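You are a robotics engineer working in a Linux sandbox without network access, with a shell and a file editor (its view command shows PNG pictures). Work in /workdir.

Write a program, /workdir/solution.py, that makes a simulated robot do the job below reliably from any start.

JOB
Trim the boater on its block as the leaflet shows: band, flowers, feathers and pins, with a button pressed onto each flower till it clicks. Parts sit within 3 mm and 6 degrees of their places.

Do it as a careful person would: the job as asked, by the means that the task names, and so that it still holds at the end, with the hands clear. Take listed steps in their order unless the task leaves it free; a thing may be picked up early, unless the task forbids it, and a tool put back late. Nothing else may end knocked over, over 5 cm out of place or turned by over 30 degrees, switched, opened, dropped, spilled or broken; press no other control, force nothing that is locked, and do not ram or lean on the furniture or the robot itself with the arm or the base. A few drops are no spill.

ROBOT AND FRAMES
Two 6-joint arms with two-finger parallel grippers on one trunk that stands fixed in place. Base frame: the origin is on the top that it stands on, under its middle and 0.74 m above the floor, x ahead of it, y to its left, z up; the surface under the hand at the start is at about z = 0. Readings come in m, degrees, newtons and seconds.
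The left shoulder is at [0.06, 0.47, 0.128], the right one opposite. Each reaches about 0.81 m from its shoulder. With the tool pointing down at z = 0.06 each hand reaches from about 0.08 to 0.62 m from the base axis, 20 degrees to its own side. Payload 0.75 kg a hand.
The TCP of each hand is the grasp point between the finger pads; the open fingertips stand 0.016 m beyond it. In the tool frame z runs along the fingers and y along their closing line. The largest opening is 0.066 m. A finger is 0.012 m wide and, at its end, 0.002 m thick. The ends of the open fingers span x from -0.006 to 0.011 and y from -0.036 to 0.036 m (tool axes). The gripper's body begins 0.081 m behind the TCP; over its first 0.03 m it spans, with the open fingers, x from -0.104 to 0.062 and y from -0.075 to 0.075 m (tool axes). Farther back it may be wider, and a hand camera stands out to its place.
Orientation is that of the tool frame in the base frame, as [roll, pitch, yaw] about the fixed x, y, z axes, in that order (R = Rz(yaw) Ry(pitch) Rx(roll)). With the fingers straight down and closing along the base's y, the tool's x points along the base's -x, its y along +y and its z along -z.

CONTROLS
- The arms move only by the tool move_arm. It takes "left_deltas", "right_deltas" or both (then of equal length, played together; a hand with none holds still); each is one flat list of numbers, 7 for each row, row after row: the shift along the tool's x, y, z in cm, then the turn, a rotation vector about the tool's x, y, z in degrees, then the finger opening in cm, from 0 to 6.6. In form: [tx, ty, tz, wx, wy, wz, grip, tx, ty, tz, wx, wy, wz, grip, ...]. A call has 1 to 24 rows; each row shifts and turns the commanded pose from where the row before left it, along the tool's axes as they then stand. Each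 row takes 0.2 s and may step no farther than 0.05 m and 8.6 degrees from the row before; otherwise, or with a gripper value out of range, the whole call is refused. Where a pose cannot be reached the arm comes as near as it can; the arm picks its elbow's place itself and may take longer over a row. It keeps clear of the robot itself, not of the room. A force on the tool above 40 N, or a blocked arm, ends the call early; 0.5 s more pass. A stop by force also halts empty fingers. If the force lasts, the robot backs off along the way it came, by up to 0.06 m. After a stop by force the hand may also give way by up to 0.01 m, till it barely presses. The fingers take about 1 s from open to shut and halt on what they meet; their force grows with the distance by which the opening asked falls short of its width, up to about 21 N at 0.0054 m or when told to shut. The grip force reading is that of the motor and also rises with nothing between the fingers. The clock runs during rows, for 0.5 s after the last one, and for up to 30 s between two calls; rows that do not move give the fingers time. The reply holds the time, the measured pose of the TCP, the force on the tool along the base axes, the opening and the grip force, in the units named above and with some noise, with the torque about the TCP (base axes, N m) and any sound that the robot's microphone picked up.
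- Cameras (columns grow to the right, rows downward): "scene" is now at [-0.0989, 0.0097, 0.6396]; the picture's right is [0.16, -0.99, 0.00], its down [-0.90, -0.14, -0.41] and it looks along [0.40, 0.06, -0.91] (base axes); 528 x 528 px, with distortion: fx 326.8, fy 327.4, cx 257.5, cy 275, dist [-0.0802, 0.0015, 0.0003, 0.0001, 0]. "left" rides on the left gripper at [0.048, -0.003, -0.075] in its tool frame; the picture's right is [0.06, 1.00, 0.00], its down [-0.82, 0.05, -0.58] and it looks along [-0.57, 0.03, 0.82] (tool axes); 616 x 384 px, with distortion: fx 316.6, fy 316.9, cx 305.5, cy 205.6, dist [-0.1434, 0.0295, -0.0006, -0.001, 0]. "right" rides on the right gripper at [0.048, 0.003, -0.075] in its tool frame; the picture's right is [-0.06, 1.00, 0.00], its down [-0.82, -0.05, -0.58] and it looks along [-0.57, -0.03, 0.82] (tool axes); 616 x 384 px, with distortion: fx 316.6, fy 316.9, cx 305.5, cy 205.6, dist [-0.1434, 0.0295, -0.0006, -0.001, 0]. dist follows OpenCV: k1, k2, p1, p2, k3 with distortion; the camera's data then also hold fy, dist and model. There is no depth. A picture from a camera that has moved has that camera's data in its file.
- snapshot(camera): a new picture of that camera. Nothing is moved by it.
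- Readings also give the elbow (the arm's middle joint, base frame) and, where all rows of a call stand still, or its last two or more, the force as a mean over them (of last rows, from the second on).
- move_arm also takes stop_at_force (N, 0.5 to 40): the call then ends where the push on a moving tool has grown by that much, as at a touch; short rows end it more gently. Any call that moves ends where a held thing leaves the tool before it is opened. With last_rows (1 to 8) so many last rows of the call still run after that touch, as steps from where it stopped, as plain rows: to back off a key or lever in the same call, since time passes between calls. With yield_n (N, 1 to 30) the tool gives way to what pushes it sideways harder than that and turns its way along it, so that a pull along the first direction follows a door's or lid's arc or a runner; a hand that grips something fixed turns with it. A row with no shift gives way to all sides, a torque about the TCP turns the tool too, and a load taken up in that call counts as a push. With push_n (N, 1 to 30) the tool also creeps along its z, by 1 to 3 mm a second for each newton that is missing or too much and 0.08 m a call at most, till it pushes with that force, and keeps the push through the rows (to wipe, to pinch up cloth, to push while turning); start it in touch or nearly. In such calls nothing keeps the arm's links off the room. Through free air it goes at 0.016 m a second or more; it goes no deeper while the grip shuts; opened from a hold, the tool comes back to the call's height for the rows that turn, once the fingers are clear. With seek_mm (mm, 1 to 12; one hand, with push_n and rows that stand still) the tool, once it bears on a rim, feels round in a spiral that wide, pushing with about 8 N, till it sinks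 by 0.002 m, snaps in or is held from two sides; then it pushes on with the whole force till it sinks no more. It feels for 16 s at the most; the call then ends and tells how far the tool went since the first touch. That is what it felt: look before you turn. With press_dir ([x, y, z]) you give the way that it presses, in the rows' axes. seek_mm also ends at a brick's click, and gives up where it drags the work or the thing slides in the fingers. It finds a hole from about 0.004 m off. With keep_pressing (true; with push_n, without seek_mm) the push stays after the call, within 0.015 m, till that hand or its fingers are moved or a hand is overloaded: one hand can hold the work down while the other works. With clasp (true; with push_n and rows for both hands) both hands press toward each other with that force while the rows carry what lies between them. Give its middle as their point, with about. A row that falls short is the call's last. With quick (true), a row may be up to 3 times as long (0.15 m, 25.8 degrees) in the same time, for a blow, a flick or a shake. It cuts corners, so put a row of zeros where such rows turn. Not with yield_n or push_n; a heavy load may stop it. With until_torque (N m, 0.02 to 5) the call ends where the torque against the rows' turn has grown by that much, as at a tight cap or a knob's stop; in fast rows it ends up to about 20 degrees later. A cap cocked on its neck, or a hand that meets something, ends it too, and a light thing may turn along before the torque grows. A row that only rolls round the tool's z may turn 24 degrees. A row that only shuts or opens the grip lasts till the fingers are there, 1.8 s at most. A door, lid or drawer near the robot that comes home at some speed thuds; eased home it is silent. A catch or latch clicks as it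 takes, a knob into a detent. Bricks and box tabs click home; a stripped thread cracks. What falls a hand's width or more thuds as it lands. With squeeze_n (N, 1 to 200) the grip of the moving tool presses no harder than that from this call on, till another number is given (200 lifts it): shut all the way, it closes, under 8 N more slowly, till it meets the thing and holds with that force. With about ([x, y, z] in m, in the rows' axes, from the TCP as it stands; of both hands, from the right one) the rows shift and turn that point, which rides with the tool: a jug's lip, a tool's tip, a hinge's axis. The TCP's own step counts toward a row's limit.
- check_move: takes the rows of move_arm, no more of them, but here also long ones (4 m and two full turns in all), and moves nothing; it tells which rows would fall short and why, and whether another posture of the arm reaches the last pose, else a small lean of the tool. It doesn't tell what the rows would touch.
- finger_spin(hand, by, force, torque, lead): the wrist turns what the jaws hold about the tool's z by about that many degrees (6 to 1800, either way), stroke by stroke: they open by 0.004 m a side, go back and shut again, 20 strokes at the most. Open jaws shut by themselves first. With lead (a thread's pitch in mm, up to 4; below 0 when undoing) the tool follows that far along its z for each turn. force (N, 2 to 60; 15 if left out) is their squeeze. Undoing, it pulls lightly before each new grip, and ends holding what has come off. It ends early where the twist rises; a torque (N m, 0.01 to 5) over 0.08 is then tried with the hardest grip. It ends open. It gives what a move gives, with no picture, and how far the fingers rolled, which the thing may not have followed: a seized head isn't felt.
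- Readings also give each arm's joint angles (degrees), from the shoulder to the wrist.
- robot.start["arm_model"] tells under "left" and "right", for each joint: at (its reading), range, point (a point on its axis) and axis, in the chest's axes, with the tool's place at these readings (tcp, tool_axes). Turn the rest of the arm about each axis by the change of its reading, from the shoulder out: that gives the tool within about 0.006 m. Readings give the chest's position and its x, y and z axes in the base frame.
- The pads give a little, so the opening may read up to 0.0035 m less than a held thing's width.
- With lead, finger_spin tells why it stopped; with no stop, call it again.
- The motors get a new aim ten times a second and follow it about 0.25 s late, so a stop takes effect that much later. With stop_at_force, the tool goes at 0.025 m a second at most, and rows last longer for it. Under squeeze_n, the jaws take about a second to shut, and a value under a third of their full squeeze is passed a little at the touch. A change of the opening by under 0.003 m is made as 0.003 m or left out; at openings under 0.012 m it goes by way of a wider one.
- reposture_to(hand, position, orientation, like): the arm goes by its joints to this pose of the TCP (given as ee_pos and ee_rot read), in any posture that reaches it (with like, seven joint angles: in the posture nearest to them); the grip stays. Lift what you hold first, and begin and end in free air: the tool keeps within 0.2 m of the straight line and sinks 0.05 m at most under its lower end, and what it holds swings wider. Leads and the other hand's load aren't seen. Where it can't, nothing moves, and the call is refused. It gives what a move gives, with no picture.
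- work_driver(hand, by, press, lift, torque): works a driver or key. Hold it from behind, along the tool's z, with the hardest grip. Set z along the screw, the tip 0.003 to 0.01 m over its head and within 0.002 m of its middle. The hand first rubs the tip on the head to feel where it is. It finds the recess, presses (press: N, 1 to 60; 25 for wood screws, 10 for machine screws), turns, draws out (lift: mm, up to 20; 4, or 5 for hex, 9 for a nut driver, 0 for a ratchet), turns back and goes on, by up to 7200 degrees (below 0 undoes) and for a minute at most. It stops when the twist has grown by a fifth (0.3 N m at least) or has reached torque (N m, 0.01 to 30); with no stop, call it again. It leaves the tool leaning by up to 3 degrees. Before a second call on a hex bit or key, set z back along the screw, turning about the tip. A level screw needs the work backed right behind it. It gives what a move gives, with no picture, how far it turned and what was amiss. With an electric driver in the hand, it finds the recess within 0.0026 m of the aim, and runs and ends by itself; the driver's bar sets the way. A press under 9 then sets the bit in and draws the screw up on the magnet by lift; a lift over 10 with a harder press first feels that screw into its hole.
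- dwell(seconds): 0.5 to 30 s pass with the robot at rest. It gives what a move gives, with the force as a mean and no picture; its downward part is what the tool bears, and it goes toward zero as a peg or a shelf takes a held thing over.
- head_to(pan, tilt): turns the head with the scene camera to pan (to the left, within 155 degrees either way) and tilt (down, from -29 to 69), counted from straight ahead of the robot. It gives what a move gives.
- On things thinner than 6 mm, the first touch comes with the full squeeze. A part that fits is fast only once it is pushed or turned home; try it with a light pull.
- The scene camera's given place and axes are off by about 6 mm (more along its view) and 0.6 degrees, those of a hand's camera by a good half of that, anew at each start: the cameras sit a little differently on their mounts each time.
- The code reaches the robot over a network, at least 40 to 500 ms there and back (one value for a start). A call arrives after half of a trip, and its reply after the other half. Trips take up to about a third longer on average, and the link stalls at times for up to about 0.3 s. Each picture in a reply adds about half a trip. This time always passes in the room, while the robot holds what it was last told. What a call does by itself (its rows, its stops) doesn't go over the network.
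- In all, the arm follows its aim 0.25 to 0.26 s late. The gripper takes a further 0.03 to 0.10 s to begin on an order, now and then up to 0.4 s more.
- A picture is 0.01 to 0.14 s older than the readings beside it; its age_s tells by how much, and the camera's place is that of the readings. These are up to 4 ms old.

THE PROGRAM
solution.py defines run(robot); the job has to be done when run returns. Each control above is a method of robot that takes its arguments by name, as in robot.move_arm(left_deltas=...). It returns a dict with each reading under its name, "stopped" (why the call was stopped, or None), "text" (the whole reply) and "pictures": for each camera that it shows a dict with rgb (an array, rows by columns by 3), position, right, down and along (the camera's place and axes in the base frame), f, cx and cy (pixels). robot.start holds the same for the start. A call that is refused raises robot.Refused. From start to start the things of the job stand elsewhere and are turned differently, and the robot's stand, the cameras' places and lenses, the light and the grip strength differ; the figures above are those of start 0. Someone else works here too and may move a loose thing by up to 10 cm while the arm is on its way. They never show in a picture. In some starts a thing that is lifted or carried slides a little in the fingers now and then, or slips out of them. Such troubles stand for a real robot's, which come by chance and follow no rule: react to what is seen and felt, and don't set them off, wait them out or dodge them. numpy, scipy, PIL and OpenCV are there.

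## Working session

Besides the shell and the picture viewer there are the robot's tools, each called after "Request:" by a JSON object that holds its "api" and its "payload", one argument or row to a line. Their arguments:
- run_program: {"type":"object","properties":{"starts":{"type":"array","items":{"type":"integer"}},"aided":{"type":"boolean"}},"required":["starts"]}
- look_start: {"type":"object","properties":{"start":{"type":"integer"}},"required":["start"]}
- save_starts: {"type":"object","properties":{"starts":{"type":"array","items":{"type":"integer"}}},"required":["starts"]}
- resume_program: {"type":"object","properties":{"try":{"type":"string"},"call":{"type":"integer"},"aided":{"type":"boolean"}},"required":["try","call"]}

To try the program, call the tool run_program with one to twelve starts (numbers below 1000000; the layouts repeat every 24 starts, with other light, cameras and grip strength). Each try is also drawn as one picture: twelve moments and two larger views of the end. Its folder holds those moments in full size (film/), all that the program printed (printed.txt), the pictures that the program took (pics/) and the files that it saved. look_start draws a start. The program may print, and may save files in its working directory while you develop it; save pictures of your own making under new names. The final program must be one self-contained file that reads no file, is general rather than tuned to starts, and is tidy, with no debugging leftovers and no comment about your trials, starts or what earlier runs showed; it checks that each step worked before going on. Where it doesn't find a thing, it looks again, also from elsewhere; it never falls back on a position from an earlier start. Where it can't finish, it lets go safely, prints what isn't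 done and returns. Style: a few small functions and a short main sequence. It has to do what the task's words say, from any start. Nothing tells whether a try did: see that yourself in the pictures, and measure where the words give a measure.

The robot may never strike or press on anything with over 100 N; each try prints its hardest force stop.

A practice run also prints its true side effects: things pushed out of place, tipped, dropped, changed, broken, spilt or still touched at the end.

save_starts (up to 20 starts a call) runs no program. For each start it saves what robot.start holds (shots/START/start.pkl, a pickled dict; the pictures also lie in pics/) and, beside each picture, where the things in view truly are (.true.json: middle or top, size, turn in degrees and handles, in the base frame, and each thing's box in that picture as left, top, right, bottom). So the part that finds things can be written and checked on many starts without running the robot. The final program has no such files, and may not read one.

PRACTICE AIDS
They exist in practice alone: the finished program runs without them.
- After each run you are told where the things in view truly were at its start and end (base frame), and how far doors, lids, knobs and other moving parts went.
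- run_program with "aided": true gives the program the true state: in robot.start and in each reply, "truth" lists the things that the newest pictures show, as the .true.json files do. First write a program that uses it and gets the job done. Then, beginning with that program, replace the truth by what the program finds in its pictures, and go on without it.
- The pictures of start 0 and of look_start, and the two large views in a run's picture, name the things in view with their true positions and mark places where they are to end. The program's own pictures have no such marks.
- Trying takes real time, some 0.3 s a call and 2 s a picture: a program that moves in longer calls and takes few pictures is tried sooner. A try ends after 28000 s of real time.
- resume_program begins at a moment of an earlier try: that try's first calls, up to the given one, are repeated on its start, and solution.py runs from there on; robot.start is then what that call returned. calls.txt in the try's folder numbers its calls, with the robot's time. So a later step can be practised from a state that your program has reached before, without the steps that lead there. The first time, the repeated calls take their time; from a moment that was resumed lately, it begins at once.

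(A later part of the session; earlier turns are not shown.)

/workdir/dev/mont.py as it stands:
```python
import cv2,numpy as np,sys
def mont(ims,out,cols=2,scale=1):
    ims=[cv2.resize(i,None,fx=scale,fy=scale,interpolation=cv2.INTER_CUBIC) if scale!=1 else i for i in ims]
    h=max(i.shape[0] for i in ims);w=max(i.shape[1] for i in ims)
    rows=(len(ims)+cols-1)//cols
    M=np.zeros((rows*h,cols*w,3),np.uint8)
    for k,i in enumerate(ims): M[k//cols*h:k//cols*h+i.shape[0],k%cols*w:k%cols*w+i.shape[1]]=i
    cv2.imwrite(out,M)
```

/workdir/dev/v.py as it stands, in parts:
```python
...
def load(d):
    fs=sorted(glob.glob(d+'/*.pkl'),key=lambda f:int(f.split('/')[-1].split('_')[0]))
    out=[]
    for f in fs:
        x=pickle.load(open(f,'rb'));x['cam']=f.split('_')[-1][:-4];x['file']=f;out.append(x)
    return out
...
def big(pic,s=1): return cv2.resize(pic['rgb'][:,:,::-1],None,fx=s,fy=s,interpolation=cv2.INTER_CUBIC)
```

Request:
{"api": "run_program", "payload": {
  "starts": [12]
}}

```text
start 12: the program ran to its end; ended at 38 s after 80 calls; force stops 0; side effects: none; picture: runs/008_start12/film.png
truly, at the start (base frame, m): navy hat band middle [0.197, 0.283, 0.013], turned -104.0 degrees; green feather middle [0.413, 0.322, 0.07], turned -90.0 degrees; pearl hat pin middle [0.412, 0.222, 0.038], turned -90.0 degrees; purple feather middle [0.413, 0.272, 0.07], turned -90.0 degrees; pearl hat pin middle [0.412, 0.172, 0.038], turned -90.0 degrees; red felt flower middle [0.412, -0.287, 0.006], turned -137.0 degrees; yellow felt flower middle [0.244, -0.305, 0.006], turned 81.0 degrees; pink felt flower middle [0.147, -0.174, 0.006], turned -128.0 degrees; blue felt flower middle [0.155, -0.04, 0.006], turned -116.0 degrees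; gilt press button middle [0.18, -0.109, 0.007], turned 19.0 degrees; gilt press button middle [0.536, -0.446, 0.007], turned -4.0 degrees; gilt press button middle [0.187, -0.426, 0.007], turned -79.0 degrees; gilt press button middle [0.342, -0.207, 0.007], turned 164.0 degrees; plain boater middle [0.342, -0.03, 0.055], turned -90.0 degrees; feather holder middle [0.412, 0.247, 0.014], turned -90.0 degrees; leaflet middle [0.595, -0.188, 0.133], turned -93.0 degrees
truly, at the end (base frame, m): navy hat band middle [0.197, 0.283, 0.013], turned -104.0 degrees; green feather middle [0.413, 0.322, 0.07], turned -90.0 degrees; pearl hat pin middle [0.412, 0.222, 0.038], turned -90.0 degrees; purple feather middle [0.413, 0.272, 0.07], turned -90.0 degrees; pearl hat pin middle [0.412, 0.172, 0.038], turned -90.0 degrees; red felt flower middle [0.412, -0.287, 0.006], turned -137.0 degrees; yellow felt flower middle [0.244, -0.305, 0.006], turned 81.0 degrees; pink felt flower middle [0.147, -0.174, 0.006], turned -128.0 degrees; blue felt flower middle [0.155, -0.04, 0.006], turned -116.0 degrees; gilt press button middle [0.18, -0.109, 0.007], turned 19.0 degrees; gilt press button middle [0.536, -0.446, 0.007], turned -4.0 degrees; gilt press button middle [0.187, -0.426, 0.007], turned -79.0 degrees; gilt press button middle [0.342, -0.207, 0.007], turned 164.0 degrees; short brim piece middle [0.34, -0.44, 0.012], turned 90.0 degrees; feather holder middle [0.412, 0.247, 0.014], turned -90.0 degrees; long brim piece middle [0.34, -0.52, 0.012], turned 0.0 degrees
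, -93.2] t 8.7 pics []
left cmd [270.  70. 160.] err [-0.3  1.1  1.1] [ 0.1 -0.2  0.1] F [-3.3, 6.2, -1.3] J [62.4, 18.7, 0.0, 77.5, -0.2, 83.9, -27.6] t 12.1 pics []
left cmd [250. 350. 300.] err [ 0.  -1.5 -2.2] [-0.2  0.2 -0.4] F [1.5, -1.1, -1.6] J [32.4, -23.6, 0.0, 100.0, 0.2, 103.7, 32.0] t 15.2 pics []
right cmd [ 200. -200.  120.] err [2.8 1.2 2.9] [ 0.8 -0.8 -0.1] F [-0.2, -0.6, 1.2] J [35.1, -2.8, 0.0, 126.6, 47.2, 72.3, -121.9] t 17.6 pics []
right cmd [ 330. -300.  250.] err [-2.5 -0.5 -0.6] [ 0.6 -0.1  0.6] F [-4.3, -4.3, -4.3] J [38.2, -10.1, 0.0, 97.6, -9.3, 89.8, 77.4] t 23.1 pics []
right cmd [ 250. -300.  300.] err [ 1.1 -1.3 -5.1] [-0.2  0.5 -0.3] F [0.5, 0.0, -4.8] J [41.3, -18.1, 0.0, 95.9, 0.2, 102.7, 41.6] t 25.0 pics []
left cmd [420. 500. 330.] err [-1.6  1.1 -2.1] [-0.8  0.2  0.2] F [-5.8, -1.1, -3.7] J [-13.4, 5.0, 0.0, 65.9, 16.6, 112.1, -97.3] t 28.3 pics []
left cmd [330. 100. 200.] err [-1.6  0.5  1.3] [-0.2  0.  -0.4] F [-4.7, 7.3, -3.7] J [58.8, 12.0, 0.0, 80.8, -11.4, 77.3, 50.1] t 31.6 pics []
left cmd [250. 350. 300.] err [ 1.5 -0.9  1. ] [-0.6 -0.2 -0.2] F [3.9, -2.1, 1.6] J [31.9, -23.7, 0.0, 99.4, 0.5, 103.8, 31.8] t 34.0 pics []
0 0 0.06 right hand would fall short: row 2 (row 2: the arm would meet the robot's body; short by 0.026 m and 0.0 degrees; no clear posture reaches the last po
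0 -0.06 0.06 right hand would fall short: row 2 (row 2: the arm would meet the robot's body; short by 0.011 m and 0.0 degrees; no clear posture reaches the last po
0 -0.12 all ok {'stopped': None, 'text': 'every row is in reach', 'every row is in reach': '', 'pictures': {}}
90 0 0.1 right hand would fall short: row 3 (row 3: the arm would meet the robot's body; short by 0.006 m and 0.0 degrees; no clear posture reaches the last po
90 -0.06 0.06 right hand would fall short: row 3 (row 3: the arm would meet the robot's body; short by 0.011 m and 0.0 degrees; no clear posture reaches the last po
90 -0.12 all ok {'stopped': None, 'text': 'every row is in reach', 'every row is in reach': '', 'pictures': {}}
180 0 0.1 right hand would fall short: row 4 (row 4: the arm would meet the robot's body; short by 0.031 m and 0.0 degrees; no clear posture reaches the last po
180 -0.06 0.06 right hand would fall short: row 4 (row 4: the arm would meet the robot's body; short by 0.008 m and 0.0 degrees; no clear posture reaches the last po
180 -0.12 all ok {'stopped': None, 'text': 'every row is in reach', 'every row is in reach': '', 'pictures': {}}
```

```bash
cd /workdir; python3 -c "
exec(open('dev/v.py').read())
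r=sorted(glob.glob('runs/*_start12'))[-1];print(r)
D=load(r)
mont([np.uint8(255*(big(d['pic'])/255.)**.6)[::-1,::-1] for d in D],'pics/a.png',3)
"
```

```text
runs/008_start12
```

View /workdir/pics/a.png

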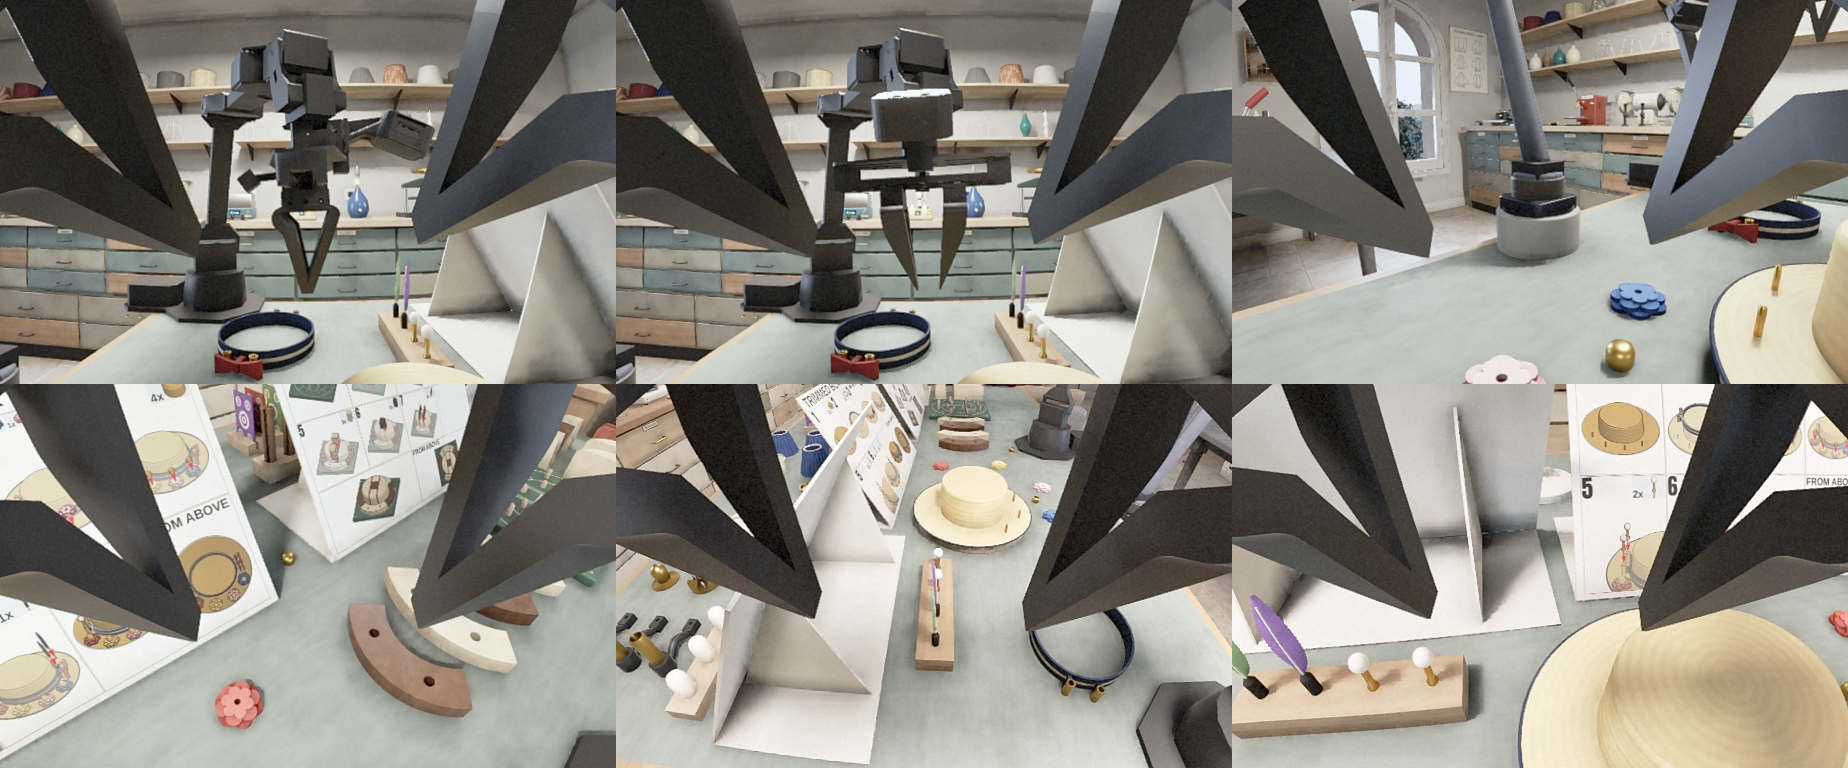

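```bash
cd /workdir; ls; ls dev runs; cat dev/base0.py; cat dev/kin.py; cat dev/v.py; cat dev/edge.py
```

```text
dev
pics
runs
shots
solution.py
start0
dev:
ba1.py
ba2.pkl
ba2.py
base0.py
e1.py
e2.py
e3.py
e4.py
e5.py
edge.py
fing.py
kfit.py
kfit2.py
kin.py
kq.py
mont.py
v.py

runs:
002_start1
004_start0
005_start0
006_start0
006_start7
007_start0
008_start12
import numpy as np, cv2, pickle
from scipy.spatial.transform import Rotation as Rot

def rot(rpy): return Rot.from_euler('xyz', rpy, degrees=True).as_matrix()
def Rz(d): return Rot.from_euler('z', d, degrees=True).as_matrix()
def Ry(d): return Rot.from_euler('y', d, degrees=True).as_matrix()
def Rx(d): return Rot.from_euler('x', d, degrees=True).as_matrix()
DOWN = np.diag([-1., 1., -1.])

class Bot:
    def __init__(s, robot):
        s.r = robot; s.last = robot.start
        s.cmd = {h: s.pose(h) for h in ('left', 'right')}
        s.grip = {'left': 6.6, 'right': 6.6}
        s.n = 0
    def pose(s, h):
        return np.array(s.last[h + '_ee_pos'], float), rot(s.last[h + '_ee_rot'])
    def rows(s, h, p, R, grip, step=0.04, ang=8, frm=None):
        p0, R0 = frm or s.cmd[h]
        rv = Rot.from_matrix(R0.T @ R).as_rotvec()
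        n = int(max(1, np.ceil(np.linalg.norm(p - p0) / step), np.ceil(np.degrees(np.linalg.norm(rv)) / ang)))
        out = []; Rc = R0
        for i in range(n):
            out.append([*(Rc.T @ (p - p0) / n * 100), *np.degrees(rv / n), grip])
            Rc = Rc @ Rot.from_rotvec(rv / n).as_matrix()
        return out
    def go(s, h, p, R, grip=None, step=0.04, ang=8, still=0, **kw):
        p = np.array(p, float)
        if grip is not None: s.grip[h] = grip
        rows = s.rows(h, p, R, s.grip[h], step, ang) + [[0]*6+[s.grip[h]]]*still
        for i in range(0, len(rows), 24):
            s.last = s.r.move_arm(**{h + '_deltas': [float(x) for r in rows[i:i+24] for x in r]}, **kw)
            if s.last['stopped']: print('STOP', s.last['stopped']); break
        s.cmd[h] = (p, R)
        pm, Rm = s.pose(h)
        print(h, 'cmd', np.round(p*1000,1), 'err', np.round((pm-p)*1000,1), np.round(np.degrees(Rot.from_matrix(Rm@R.T).as_rotvec()),1), 'F', s.last[h+'_wrist_force'], 'J', s.last[h+'_joint angles'], 't', s.last['time'], 'pics', list(s.last.get('pictures',{})))
        return s.last
    def snap(s, cam, name=None):
        r = s.r.snapshot(camera=cam)
        pic = r['pictures'][cam]
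        s.n += 1
        pickle.dump(dict(pic=pic, read={k:v for k,v in s.last.items() if k!='pictures'}, snap={k:v for k,v in r.items() if k!='pictures'}), open(f'{name or s.n}_{cam}.pkl','wb'))
        return pic
SIDE = {'left': 1.0, 'right': -1.0}
LIMITS = np.array([[-175, 175], [-104, 70], [2, 178], [-175, 175], [-105, 126], [-175, 175]])
def ik(h, p, R):
    s = SIDE[h]
    w = p - 0.2 * R[:, 2] - [0.06, 0.47 * s, 0.128]
    az = np.degrees(np.arctan2(w[1], w[0]))
    r, d = np.hypot(w[0], w[1]), np.linalg.norm(w)
    a, b = np.hypot(0.0595, 0.3), 0.3
    if d > a + b - 0.004 or d < 0.05: return None
    up = np.degrees(np.arctan2(w[2], r) + np.arccos((a*a + d*d - b*b) / (2*a*d)))
    bend = 180 - np.degrees(np.arccos((a*a + b*b - d*d) / (2*a*b)))
    q1 = 78.78 - up; q2 = bend + 11.22
    M = (Rz(az) @ Ry(q1 + q2 - 90)).T @ R @ Ry(-90)
    e = Rot.from_matrix(M).as_euler('XYX', degrees=True)
    return np.array([-s*az, q1, q2, -s*e[0], e[1], -s*e[2]])
def frames(h, q):
    s = SIDE[h]
    p = np.array([0.06, 0.47 * s, 0.128]); out = []
    R = Rz(-s * q[0]); out.append((p, R[:, 2] * -s))
    R = R @ Ry(q[1]); out.append((p, R[:, 1]))
    p = p + R @ [0.0595, 0, 0.3]
    R = R @ Ry(q[2] - 90); out.append((p, R[:, 1]))
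    p = p + R @ [0.3, 0, 0]
    R = R @ Rx(-s * q[3]); out.append((p, R[:, 0] * -s))
    R = R @ Ry(q[4]); out.append((p, R[:, 1]))
    R = R @ Rx(-s * q[5]); out.append((p, R[:, 0] * -s))
    return out, p + R @ [0.2, 0, 0], R @ Ry(90)
import sys,glob,pickle,json
sys.path.append('/workdir/dev')
from mont import *
exec(open('/workdir/dev/base0.py').read());exec(open('/workdir/dev/kin.py').read())
def load(d):
    fs=sorted(glob.glob(d+'/*.pkl'),key=lambda f:int(f.split('/')[-1].split('_')[0]))
    out=[]
    for f in fs:
        x=pickle.load(open(f,'rb'));x['cam']=f.split('_')[-1][:-4];x['file']=f;out.append(x)
    return out
def campose(pic):
    C=np.c_[pic['right'],pic['down'],pic['along']];u,_,vt=np.linalg.svd(C)
    return np.array(pic['position']),u@vt
def proj_cam(pic,P):
    x,y=P[...,0]/P[...,2],P[...,1]/P[...,2]
    k1,k2,p1,p2,k3=pic['dist'];r2=np.minimum(x*x+y*y,4);g=1+k1*r2+k2*r2*r2
    return np.stack([pic['f']*(x*g+2*p1*x*y+p2*(r2+2*x*x))+pic['cx'],pic['fy']*(y*g+p1*(r2+2*y*y)+2*p2*x*y)+pic['cy']],-1)
def proj(pic,X,pose=None):
    c,C=pose or campose(pic)
    return proj_cam(pic,(np.asarray(X)-c)@C)
def ell(a,b,z,n=180,t0=0,t1=360):
    t=np.radians(np.linspace(t0,t1,n,endpoint=False));return np.c_[a*np.cos(t),b*np.sin(t),np.full(n,z)]
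def draw(im,uv,col=(0,0,255),s=1,r=1):
    for u,v in np.reshape(uv,(-1,2)):
        if abs(u)<5000 and abs(v)<5000: cv2.circle(im,(int(((u+.5)*s-.5)*16),int(((v+.5)*s-.5)*16)),int(r*16),col,-1,cv2.LINE_AA,4)
def big(pic,s=1): return cv2.resize(pic['rgb'][:,:,::-1],None,fx=s,fy=s,interpolation=cv2.INTER_CUBIC)
def unit(v): return v/np.maximum(np.linalg.norm(v,axis=-1,keepdims=True),1e-12)
def ring(a,b,z,n,c=(0,0)):
    t=np.linspace(0,2*np.pi,n,endpoint=False)
    X=np.c_[c[0]+a*np.cos(t),c[1]+b*np.sin(t),np.full(n,z)]
    return X,unit(np.c_[-a*np.sin(t),b*np.cos(t),np.zeros(n)])
def sample(img,uv):
    return cv2.remap(img,uv[...,0].astype(np.float32),uv[...,1].astype(np.float32),cv2.INTER_LINEAR,borderMode=cv2.BORDER_REPLICATE)
def search(img,uv,n,reach,minstep=8):
    s=np.arange(-reach-2,reach+2.1,0.5)
    t=n[:,::-1]*[1,-1]
    P=uv[:,None]+s[None,:,None]*n[:,None]
    prof=sum(sample(img,P+k*t[:,None]) for k in (-1,0,1))/3
    d=prof[:,:-3]-prof[:,3:]; sm=(s[:-3]+s[3:])/2
    k=np.argmax((d*np.exp(-0.5*(sm/reach)**2))[:,1:-1],1)+1;i=np.arange(len(uv))
    for _ in range(2):
        k=np.clip(k+np.argmax(np.c_[d[i,k-1],d[i,k],d[i,k+1]],1)-1,1,len(sm)-2)
    a,b,c=d[i,k-1],d[i,k],d[i,k+1]
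    off=sm[k]+0.5*np.clip(0.5*(a-c)/np.minimum(a-2*b+c,-1e-6),-1,1)
    return off,b,(b>minstep)&(b>=a)&(b>=c)
def behind_cyl(X,eye,a,b,z0,z1,c=(0,0)):
    s=np.linspace(0.002,1,60)**2
    P=X[:,None]+s[None,:,None]*(eye-X)[:,None]
    return ((((P[...,0]-c[0])/a)**2+((P[...,1]-c[1])/b)**2<1)&(P[...,2]>z0)&(P[...,2]<z1)).any(1)
def cyl_sides(c,r,z0,z1,eye,n=6):
    d=eye[:2]-c[:2];L=np.linalg.norm(d);d=d/L;p=np.array([-d[1],d[0]]);k=min(r/L,0.99)
    X=[];T=[]
    for sg in (1,-1):
        xy=c[:2]+r*(k*d+sg*np.sqrt(1-k*k)*p)
        X.append(np.c_[np.tile(xy,(n,1)),np.linspace(z0,z1,n)]);T.append(np.tile([0,0,sg],(n,1)))
    return np.vstack(X),np.vstack(T).astype(float)
def normals(pic,X,T,pose):
    uv=proj(pic,X,pose);t=unit(proj(pic,X+1e-4*T,pose)-uv)
    return uv,np.c_[-t[:,1],t[:,0]]
def moved(pose,d,about):
    R=Rot.from_rotvec(d[3:]).as_matrix()
    return about+R@(pose[0]-about)+d[:3],R@pose[1]
def finger_mask(D):
    g=np.max([d['pic']['rgb'].max(2) for d in D],0) if 0 else np.percentile([d['pic']['rgb'].mean(2) for d in D],80,axis=0)
    m=(g<85).astype(np.uint8);m[:100]=0
    return cv2.dilate(m,np.ones((9,9)))>0
```

View /workdir/start0/pics/000_scene.png

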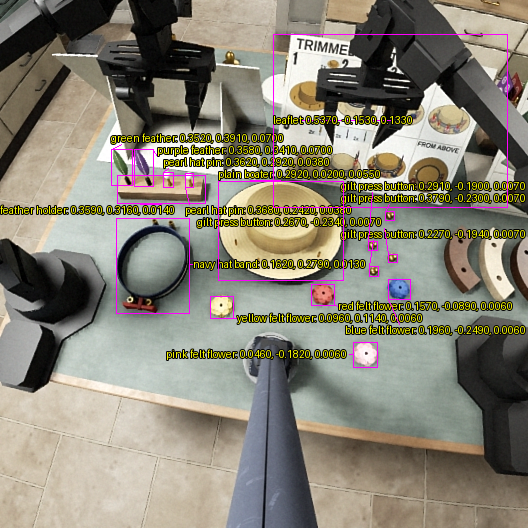

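```bash
cd /workdir; ls runs/005_start0 runs/005_start0/pics | head -100; cat dev/mont.py; cat dev/e2.py; python3 -c "
import json
t=json.load(open('shots/0/pics/000_scene.true.json'))
print(json.dumps(t)[:3500])"
```

```text
runs/005_start0:
10_right.pkl
11_right.pkl
12_right.pkl
13_left.pkl
14_left.pkl
15_left.pkl
16_left.pkl
17_left.pkl
18_left.pkl
19_left.pkl
1_right.pkl
2_right.pkl
3_right.pkl
4_right.pkl
5_right.pkl
6_right.pkl
7_right.pkl
8_right.pkl
9_right.pkl
calls.txt
film
film.png
pics
printed.txt
solution.py

runs/005_start0/pics:
000_left.json
000_left.png
000_right.json
000_right.png
000_scene.json
000_scene.png
005_right.json
005_right.png
007_right.json
007_right.png
009_right.json
009_right.png
012_right.json
012_right.png
015_right.json
015_right.png
018_right.json
018_right.png
020_right.json
020_right.png
024_right.json
024_right.png
026_right.json
026_right.png
028_right.json
028_right.png
033_right.json
033_right.png
036_right.json
036_right.png
039_left.json
039_left.png
043_left.json
043_left.png
047_left.json
047_left.png
050_left.json
050_left.png
052_left.json
052_left.png
056_left.json
056_left.png
058_left.json
058_left.png
import cv2,numpy as np,sys
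def mont(ims,out,cols=2,scale=1):
    ims=[cv2.resize(i,None,fx=scale,fy=scale,interpolation=cv2.INTER_CUBIC) if scale!=1 else i for i in ims]
    h=max(i.shape[0] for i in ims);w=max(i.shape[1] for i in ims)
    rows=(len(ims)+cols-1)//cols
    M=np.zeros((rows*h,cols*w,3),np.uint8)
    for k,i in enumerate(ims): M[k//cols*h:k//cols*h+i.shape[0],k%cols*w:k%cols*w+i.shape[1]]=i
    cv2.imwrite(out,M)
def look(b, h, target, dist, pitch, yaw=0, name=None, off=0.22):
    # camera looks at target; pitch: tool pitch
    R = Rz(yaw)@Ry(pitch)@DOWN
    along = np.array([-0.57,0,0.82]); down=np.array([-0.82,0,-0.57])
    d = along - off*1.6*down; d/=np.linalg.norm(d)
    cam = np.array(target) - R@d*dist
    p = cam - R@np.array([0.048,0,-0.075])
    b.go(h,p,R,still=2)
    return b.snap(h,name)
def run(robot):
    b = Bot(robot)
    T={t['name']:t for t in robot.start['truth']}
    print([ (t['name'],t['centre']) for t in robot.start['truth']])
    b.go('left', [0.25,0.35,0.3], DOWN)
    b.go('right', [0.3,-0.25,0.25], DOWN)
    for y in (-0.31,-0.2,-0.10,0.0):
        look(b,'right',[0.50,y,0.055],0.15,-30)
    b.go('right', [0.3,-0.25,0.2], DOWN)
    for tg in ([0.379,-0.23,0.007],[0.196,-0.249,0.006]):
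        for pitch in (0,-30,20):
            look(b,'right',tg,0.125,pitch)
        b.go('right', [0.3,-0.25,0.15], DOWN)
    b.go('right', [0.2,-0.1,0.2], DOWN)
    look(b,'right',[0.2,0.0,0.035],0.14,-20)
    look(b,'right',[0.22,0.0,0.035],0.2,0)
    b.go('right', [0.3,-0.25,0.25], DOWN)
    for yaw in (0,-60):
        look(b,'left',[0.255,0.28,0.02],0.13,-10,yaw)
        b.go('left', [0.25,0.3,0.2], DOWN)
    look(b,'left',[0.162,0.279,0.02],0.25,15,0)
    look(b,'left',[0.07,0.279,0.02],0.13,15,-90)
    look(b,'left',[0.07,0.279,0.02],0.13,-15,-90)
    b.go('left', [0.25,0.3,0.2], DOWN)
    look(b,'left',[0.365,0.267,0.04],0.13,-30,0)
    look(b,'left',[0.355,0.367,0.06],0.17,-30,0)
    b.go('left', [0.25,0.3,0.25], DOWN)
{"time_s": 0.0, "things": [{"name": "navy hat band", "centre": [0.162, 0.279, 0.013], "size": [0.209, 0.148, 0.026], "yaw": -178.0, "tilt": 0, "foot_top_z": [0.0, 0.026], "box": [116, 218, 189, 313]}, {"name": "green feather", "centre": [0.352, 0.391, 0.07], "size": [0.027, 0.013, 0.125], "yaw": -83.0, "tilt": 0, "foot_top_z": [0.007, 0.132], "box": [111, 149, 132, 185]}, {"name": "pearl hat pin", "centre": [0.362, 0.292, 0.038], "size": [0.015, 0.015, 0.063], "yaw": -83.0, "tilt": 0, "foot_top_z": [0.007, 0.07], "box": [163, 172, 173, 187]}, {"name": "purple feather", "centre": [0.358, 0.341, 0.07], "size": [0.027, 0.013, 0.125], "yaw": -83.0, "tilt": 0, "foot_top_z": [0.007, 0.132], "box": [134, 149, 153, 186]}, {"name": "pearl hat pin", "centre": [0.368, 0.242, 0.038], "size": [0.015, 0.015, 0.063], "yaw": -83.0, "tilt": 0, "foot_top_z": [0.007, 0.07], "box": [185, 173, 193, 187]}, {"name": "red felt flower", "centre": [0.157, -0.089, 0.006], "size": [0.046, 0.044, 0.011], "yaw": -156.0, "tilt": 0, "foot_top_z": [0.0, 0.011], "box": [311, 284, 334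, 305]}, {"name": "yellow felt flower", "centre": [0.096, 0.114, 0.006], "size": [0.046, 0.044, 0.011], "yaw": -107.0, "tilt": 0, "foot_top_z": [0.0, 0.011], "box": [210, 296, 233, 318]}, {"name": "pink felt flower", "centre": [0.046, -0.182, 0.006], "size": [0.046, 0.044, 0.011], "yaw": -106.0, "tilt": 0, "foot_top_z": [0.0, 0.011], "box": [353, 342, 377, 367]}, {"name": "blue felt flower", "centre": [0.196, -0.249, 0.006], "size": [0.046, 0.044, 0.011], "yaw": 85.0, "tilt": 0, "foot_top_z": [0.0, 0.011], "box": [388, 279, 410, 299]}, {"name": "gilt press button", "centre": [0.227, -0.194, 0.007], "size": [0.018, 0.018, 0.014], "yaw": 107.0, "tilt": 0, "foot_top_z": [0.0, 0.014], "box": [369, 266, 378, 276]}, {"name": "gilt press button", "centre": [0.267, -0.234, 0.007], "size": [0.018, 0.018, 0.014], "yaw": -24.0, "tilt": 0, "foot_top_z": [0.0, 0.014], "box": [388, 254, 397, 262]}, {"name": "gilt press button", "centre": [0.379, -0.23, 0.007], "size": [0.018, 0.018, 0.014], "yaw": 63.0, "tilt": 0, "foot_top_z": [0.0, 0.014], "box": [385, 211, 394, 220]}, {"name": "gilt press button", "centre": [0.291, -0.19, 0.007], "size": [0.018, 0.018, 0.014], "yaw": 103.0, "tilt": 0, "foot_top_z": [0.0, 0.014], "box": [368, 241, 377, 250]}, {"name": "plain boater", "centre": [0.292, 0.02, 0.055], "size": [0.274, 0.254, 0.066], "yaw": -90.0, "tilt": 0, "foot_top_z": [0.022, 0.088], "box": [218, 181, 343, 280]}, {"name": "leaflet", "centre": [0.537, -0.153, 0.133], "size": [0.42, 0.193, 0.265], "yaw": -92.0, "tilt": 0, "foot_top_z": [0.0, 0.265], "box": [273, 34, 507, 207]}, {"name": "feather holder", "centre": [0.359, 0.316, 0.014], "size": [0.2, 0.05, 0.028], "yaw": -83.0, "tilt": 0, "foot_top_z": [0.0, 0.028], "box": [117, 175, 205, 203]}]}
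```

```bash
cd /workdir; python3 -c "
exec(open('dev/v.py').read())
D=load('runs/005_start0')
mont([big(D[i]['pic']) for i in (4,5,7,8,10,11)],'pics/a.png',2)
mont([big(D[i]['pic']) for i in (12,14,15,16,17,18)],'pics/b.png',2)
mont([big(D[i]['pic']) for i in (0,1,2,3)],'pics/c.png',2)
"
```

```text
(no output)
```

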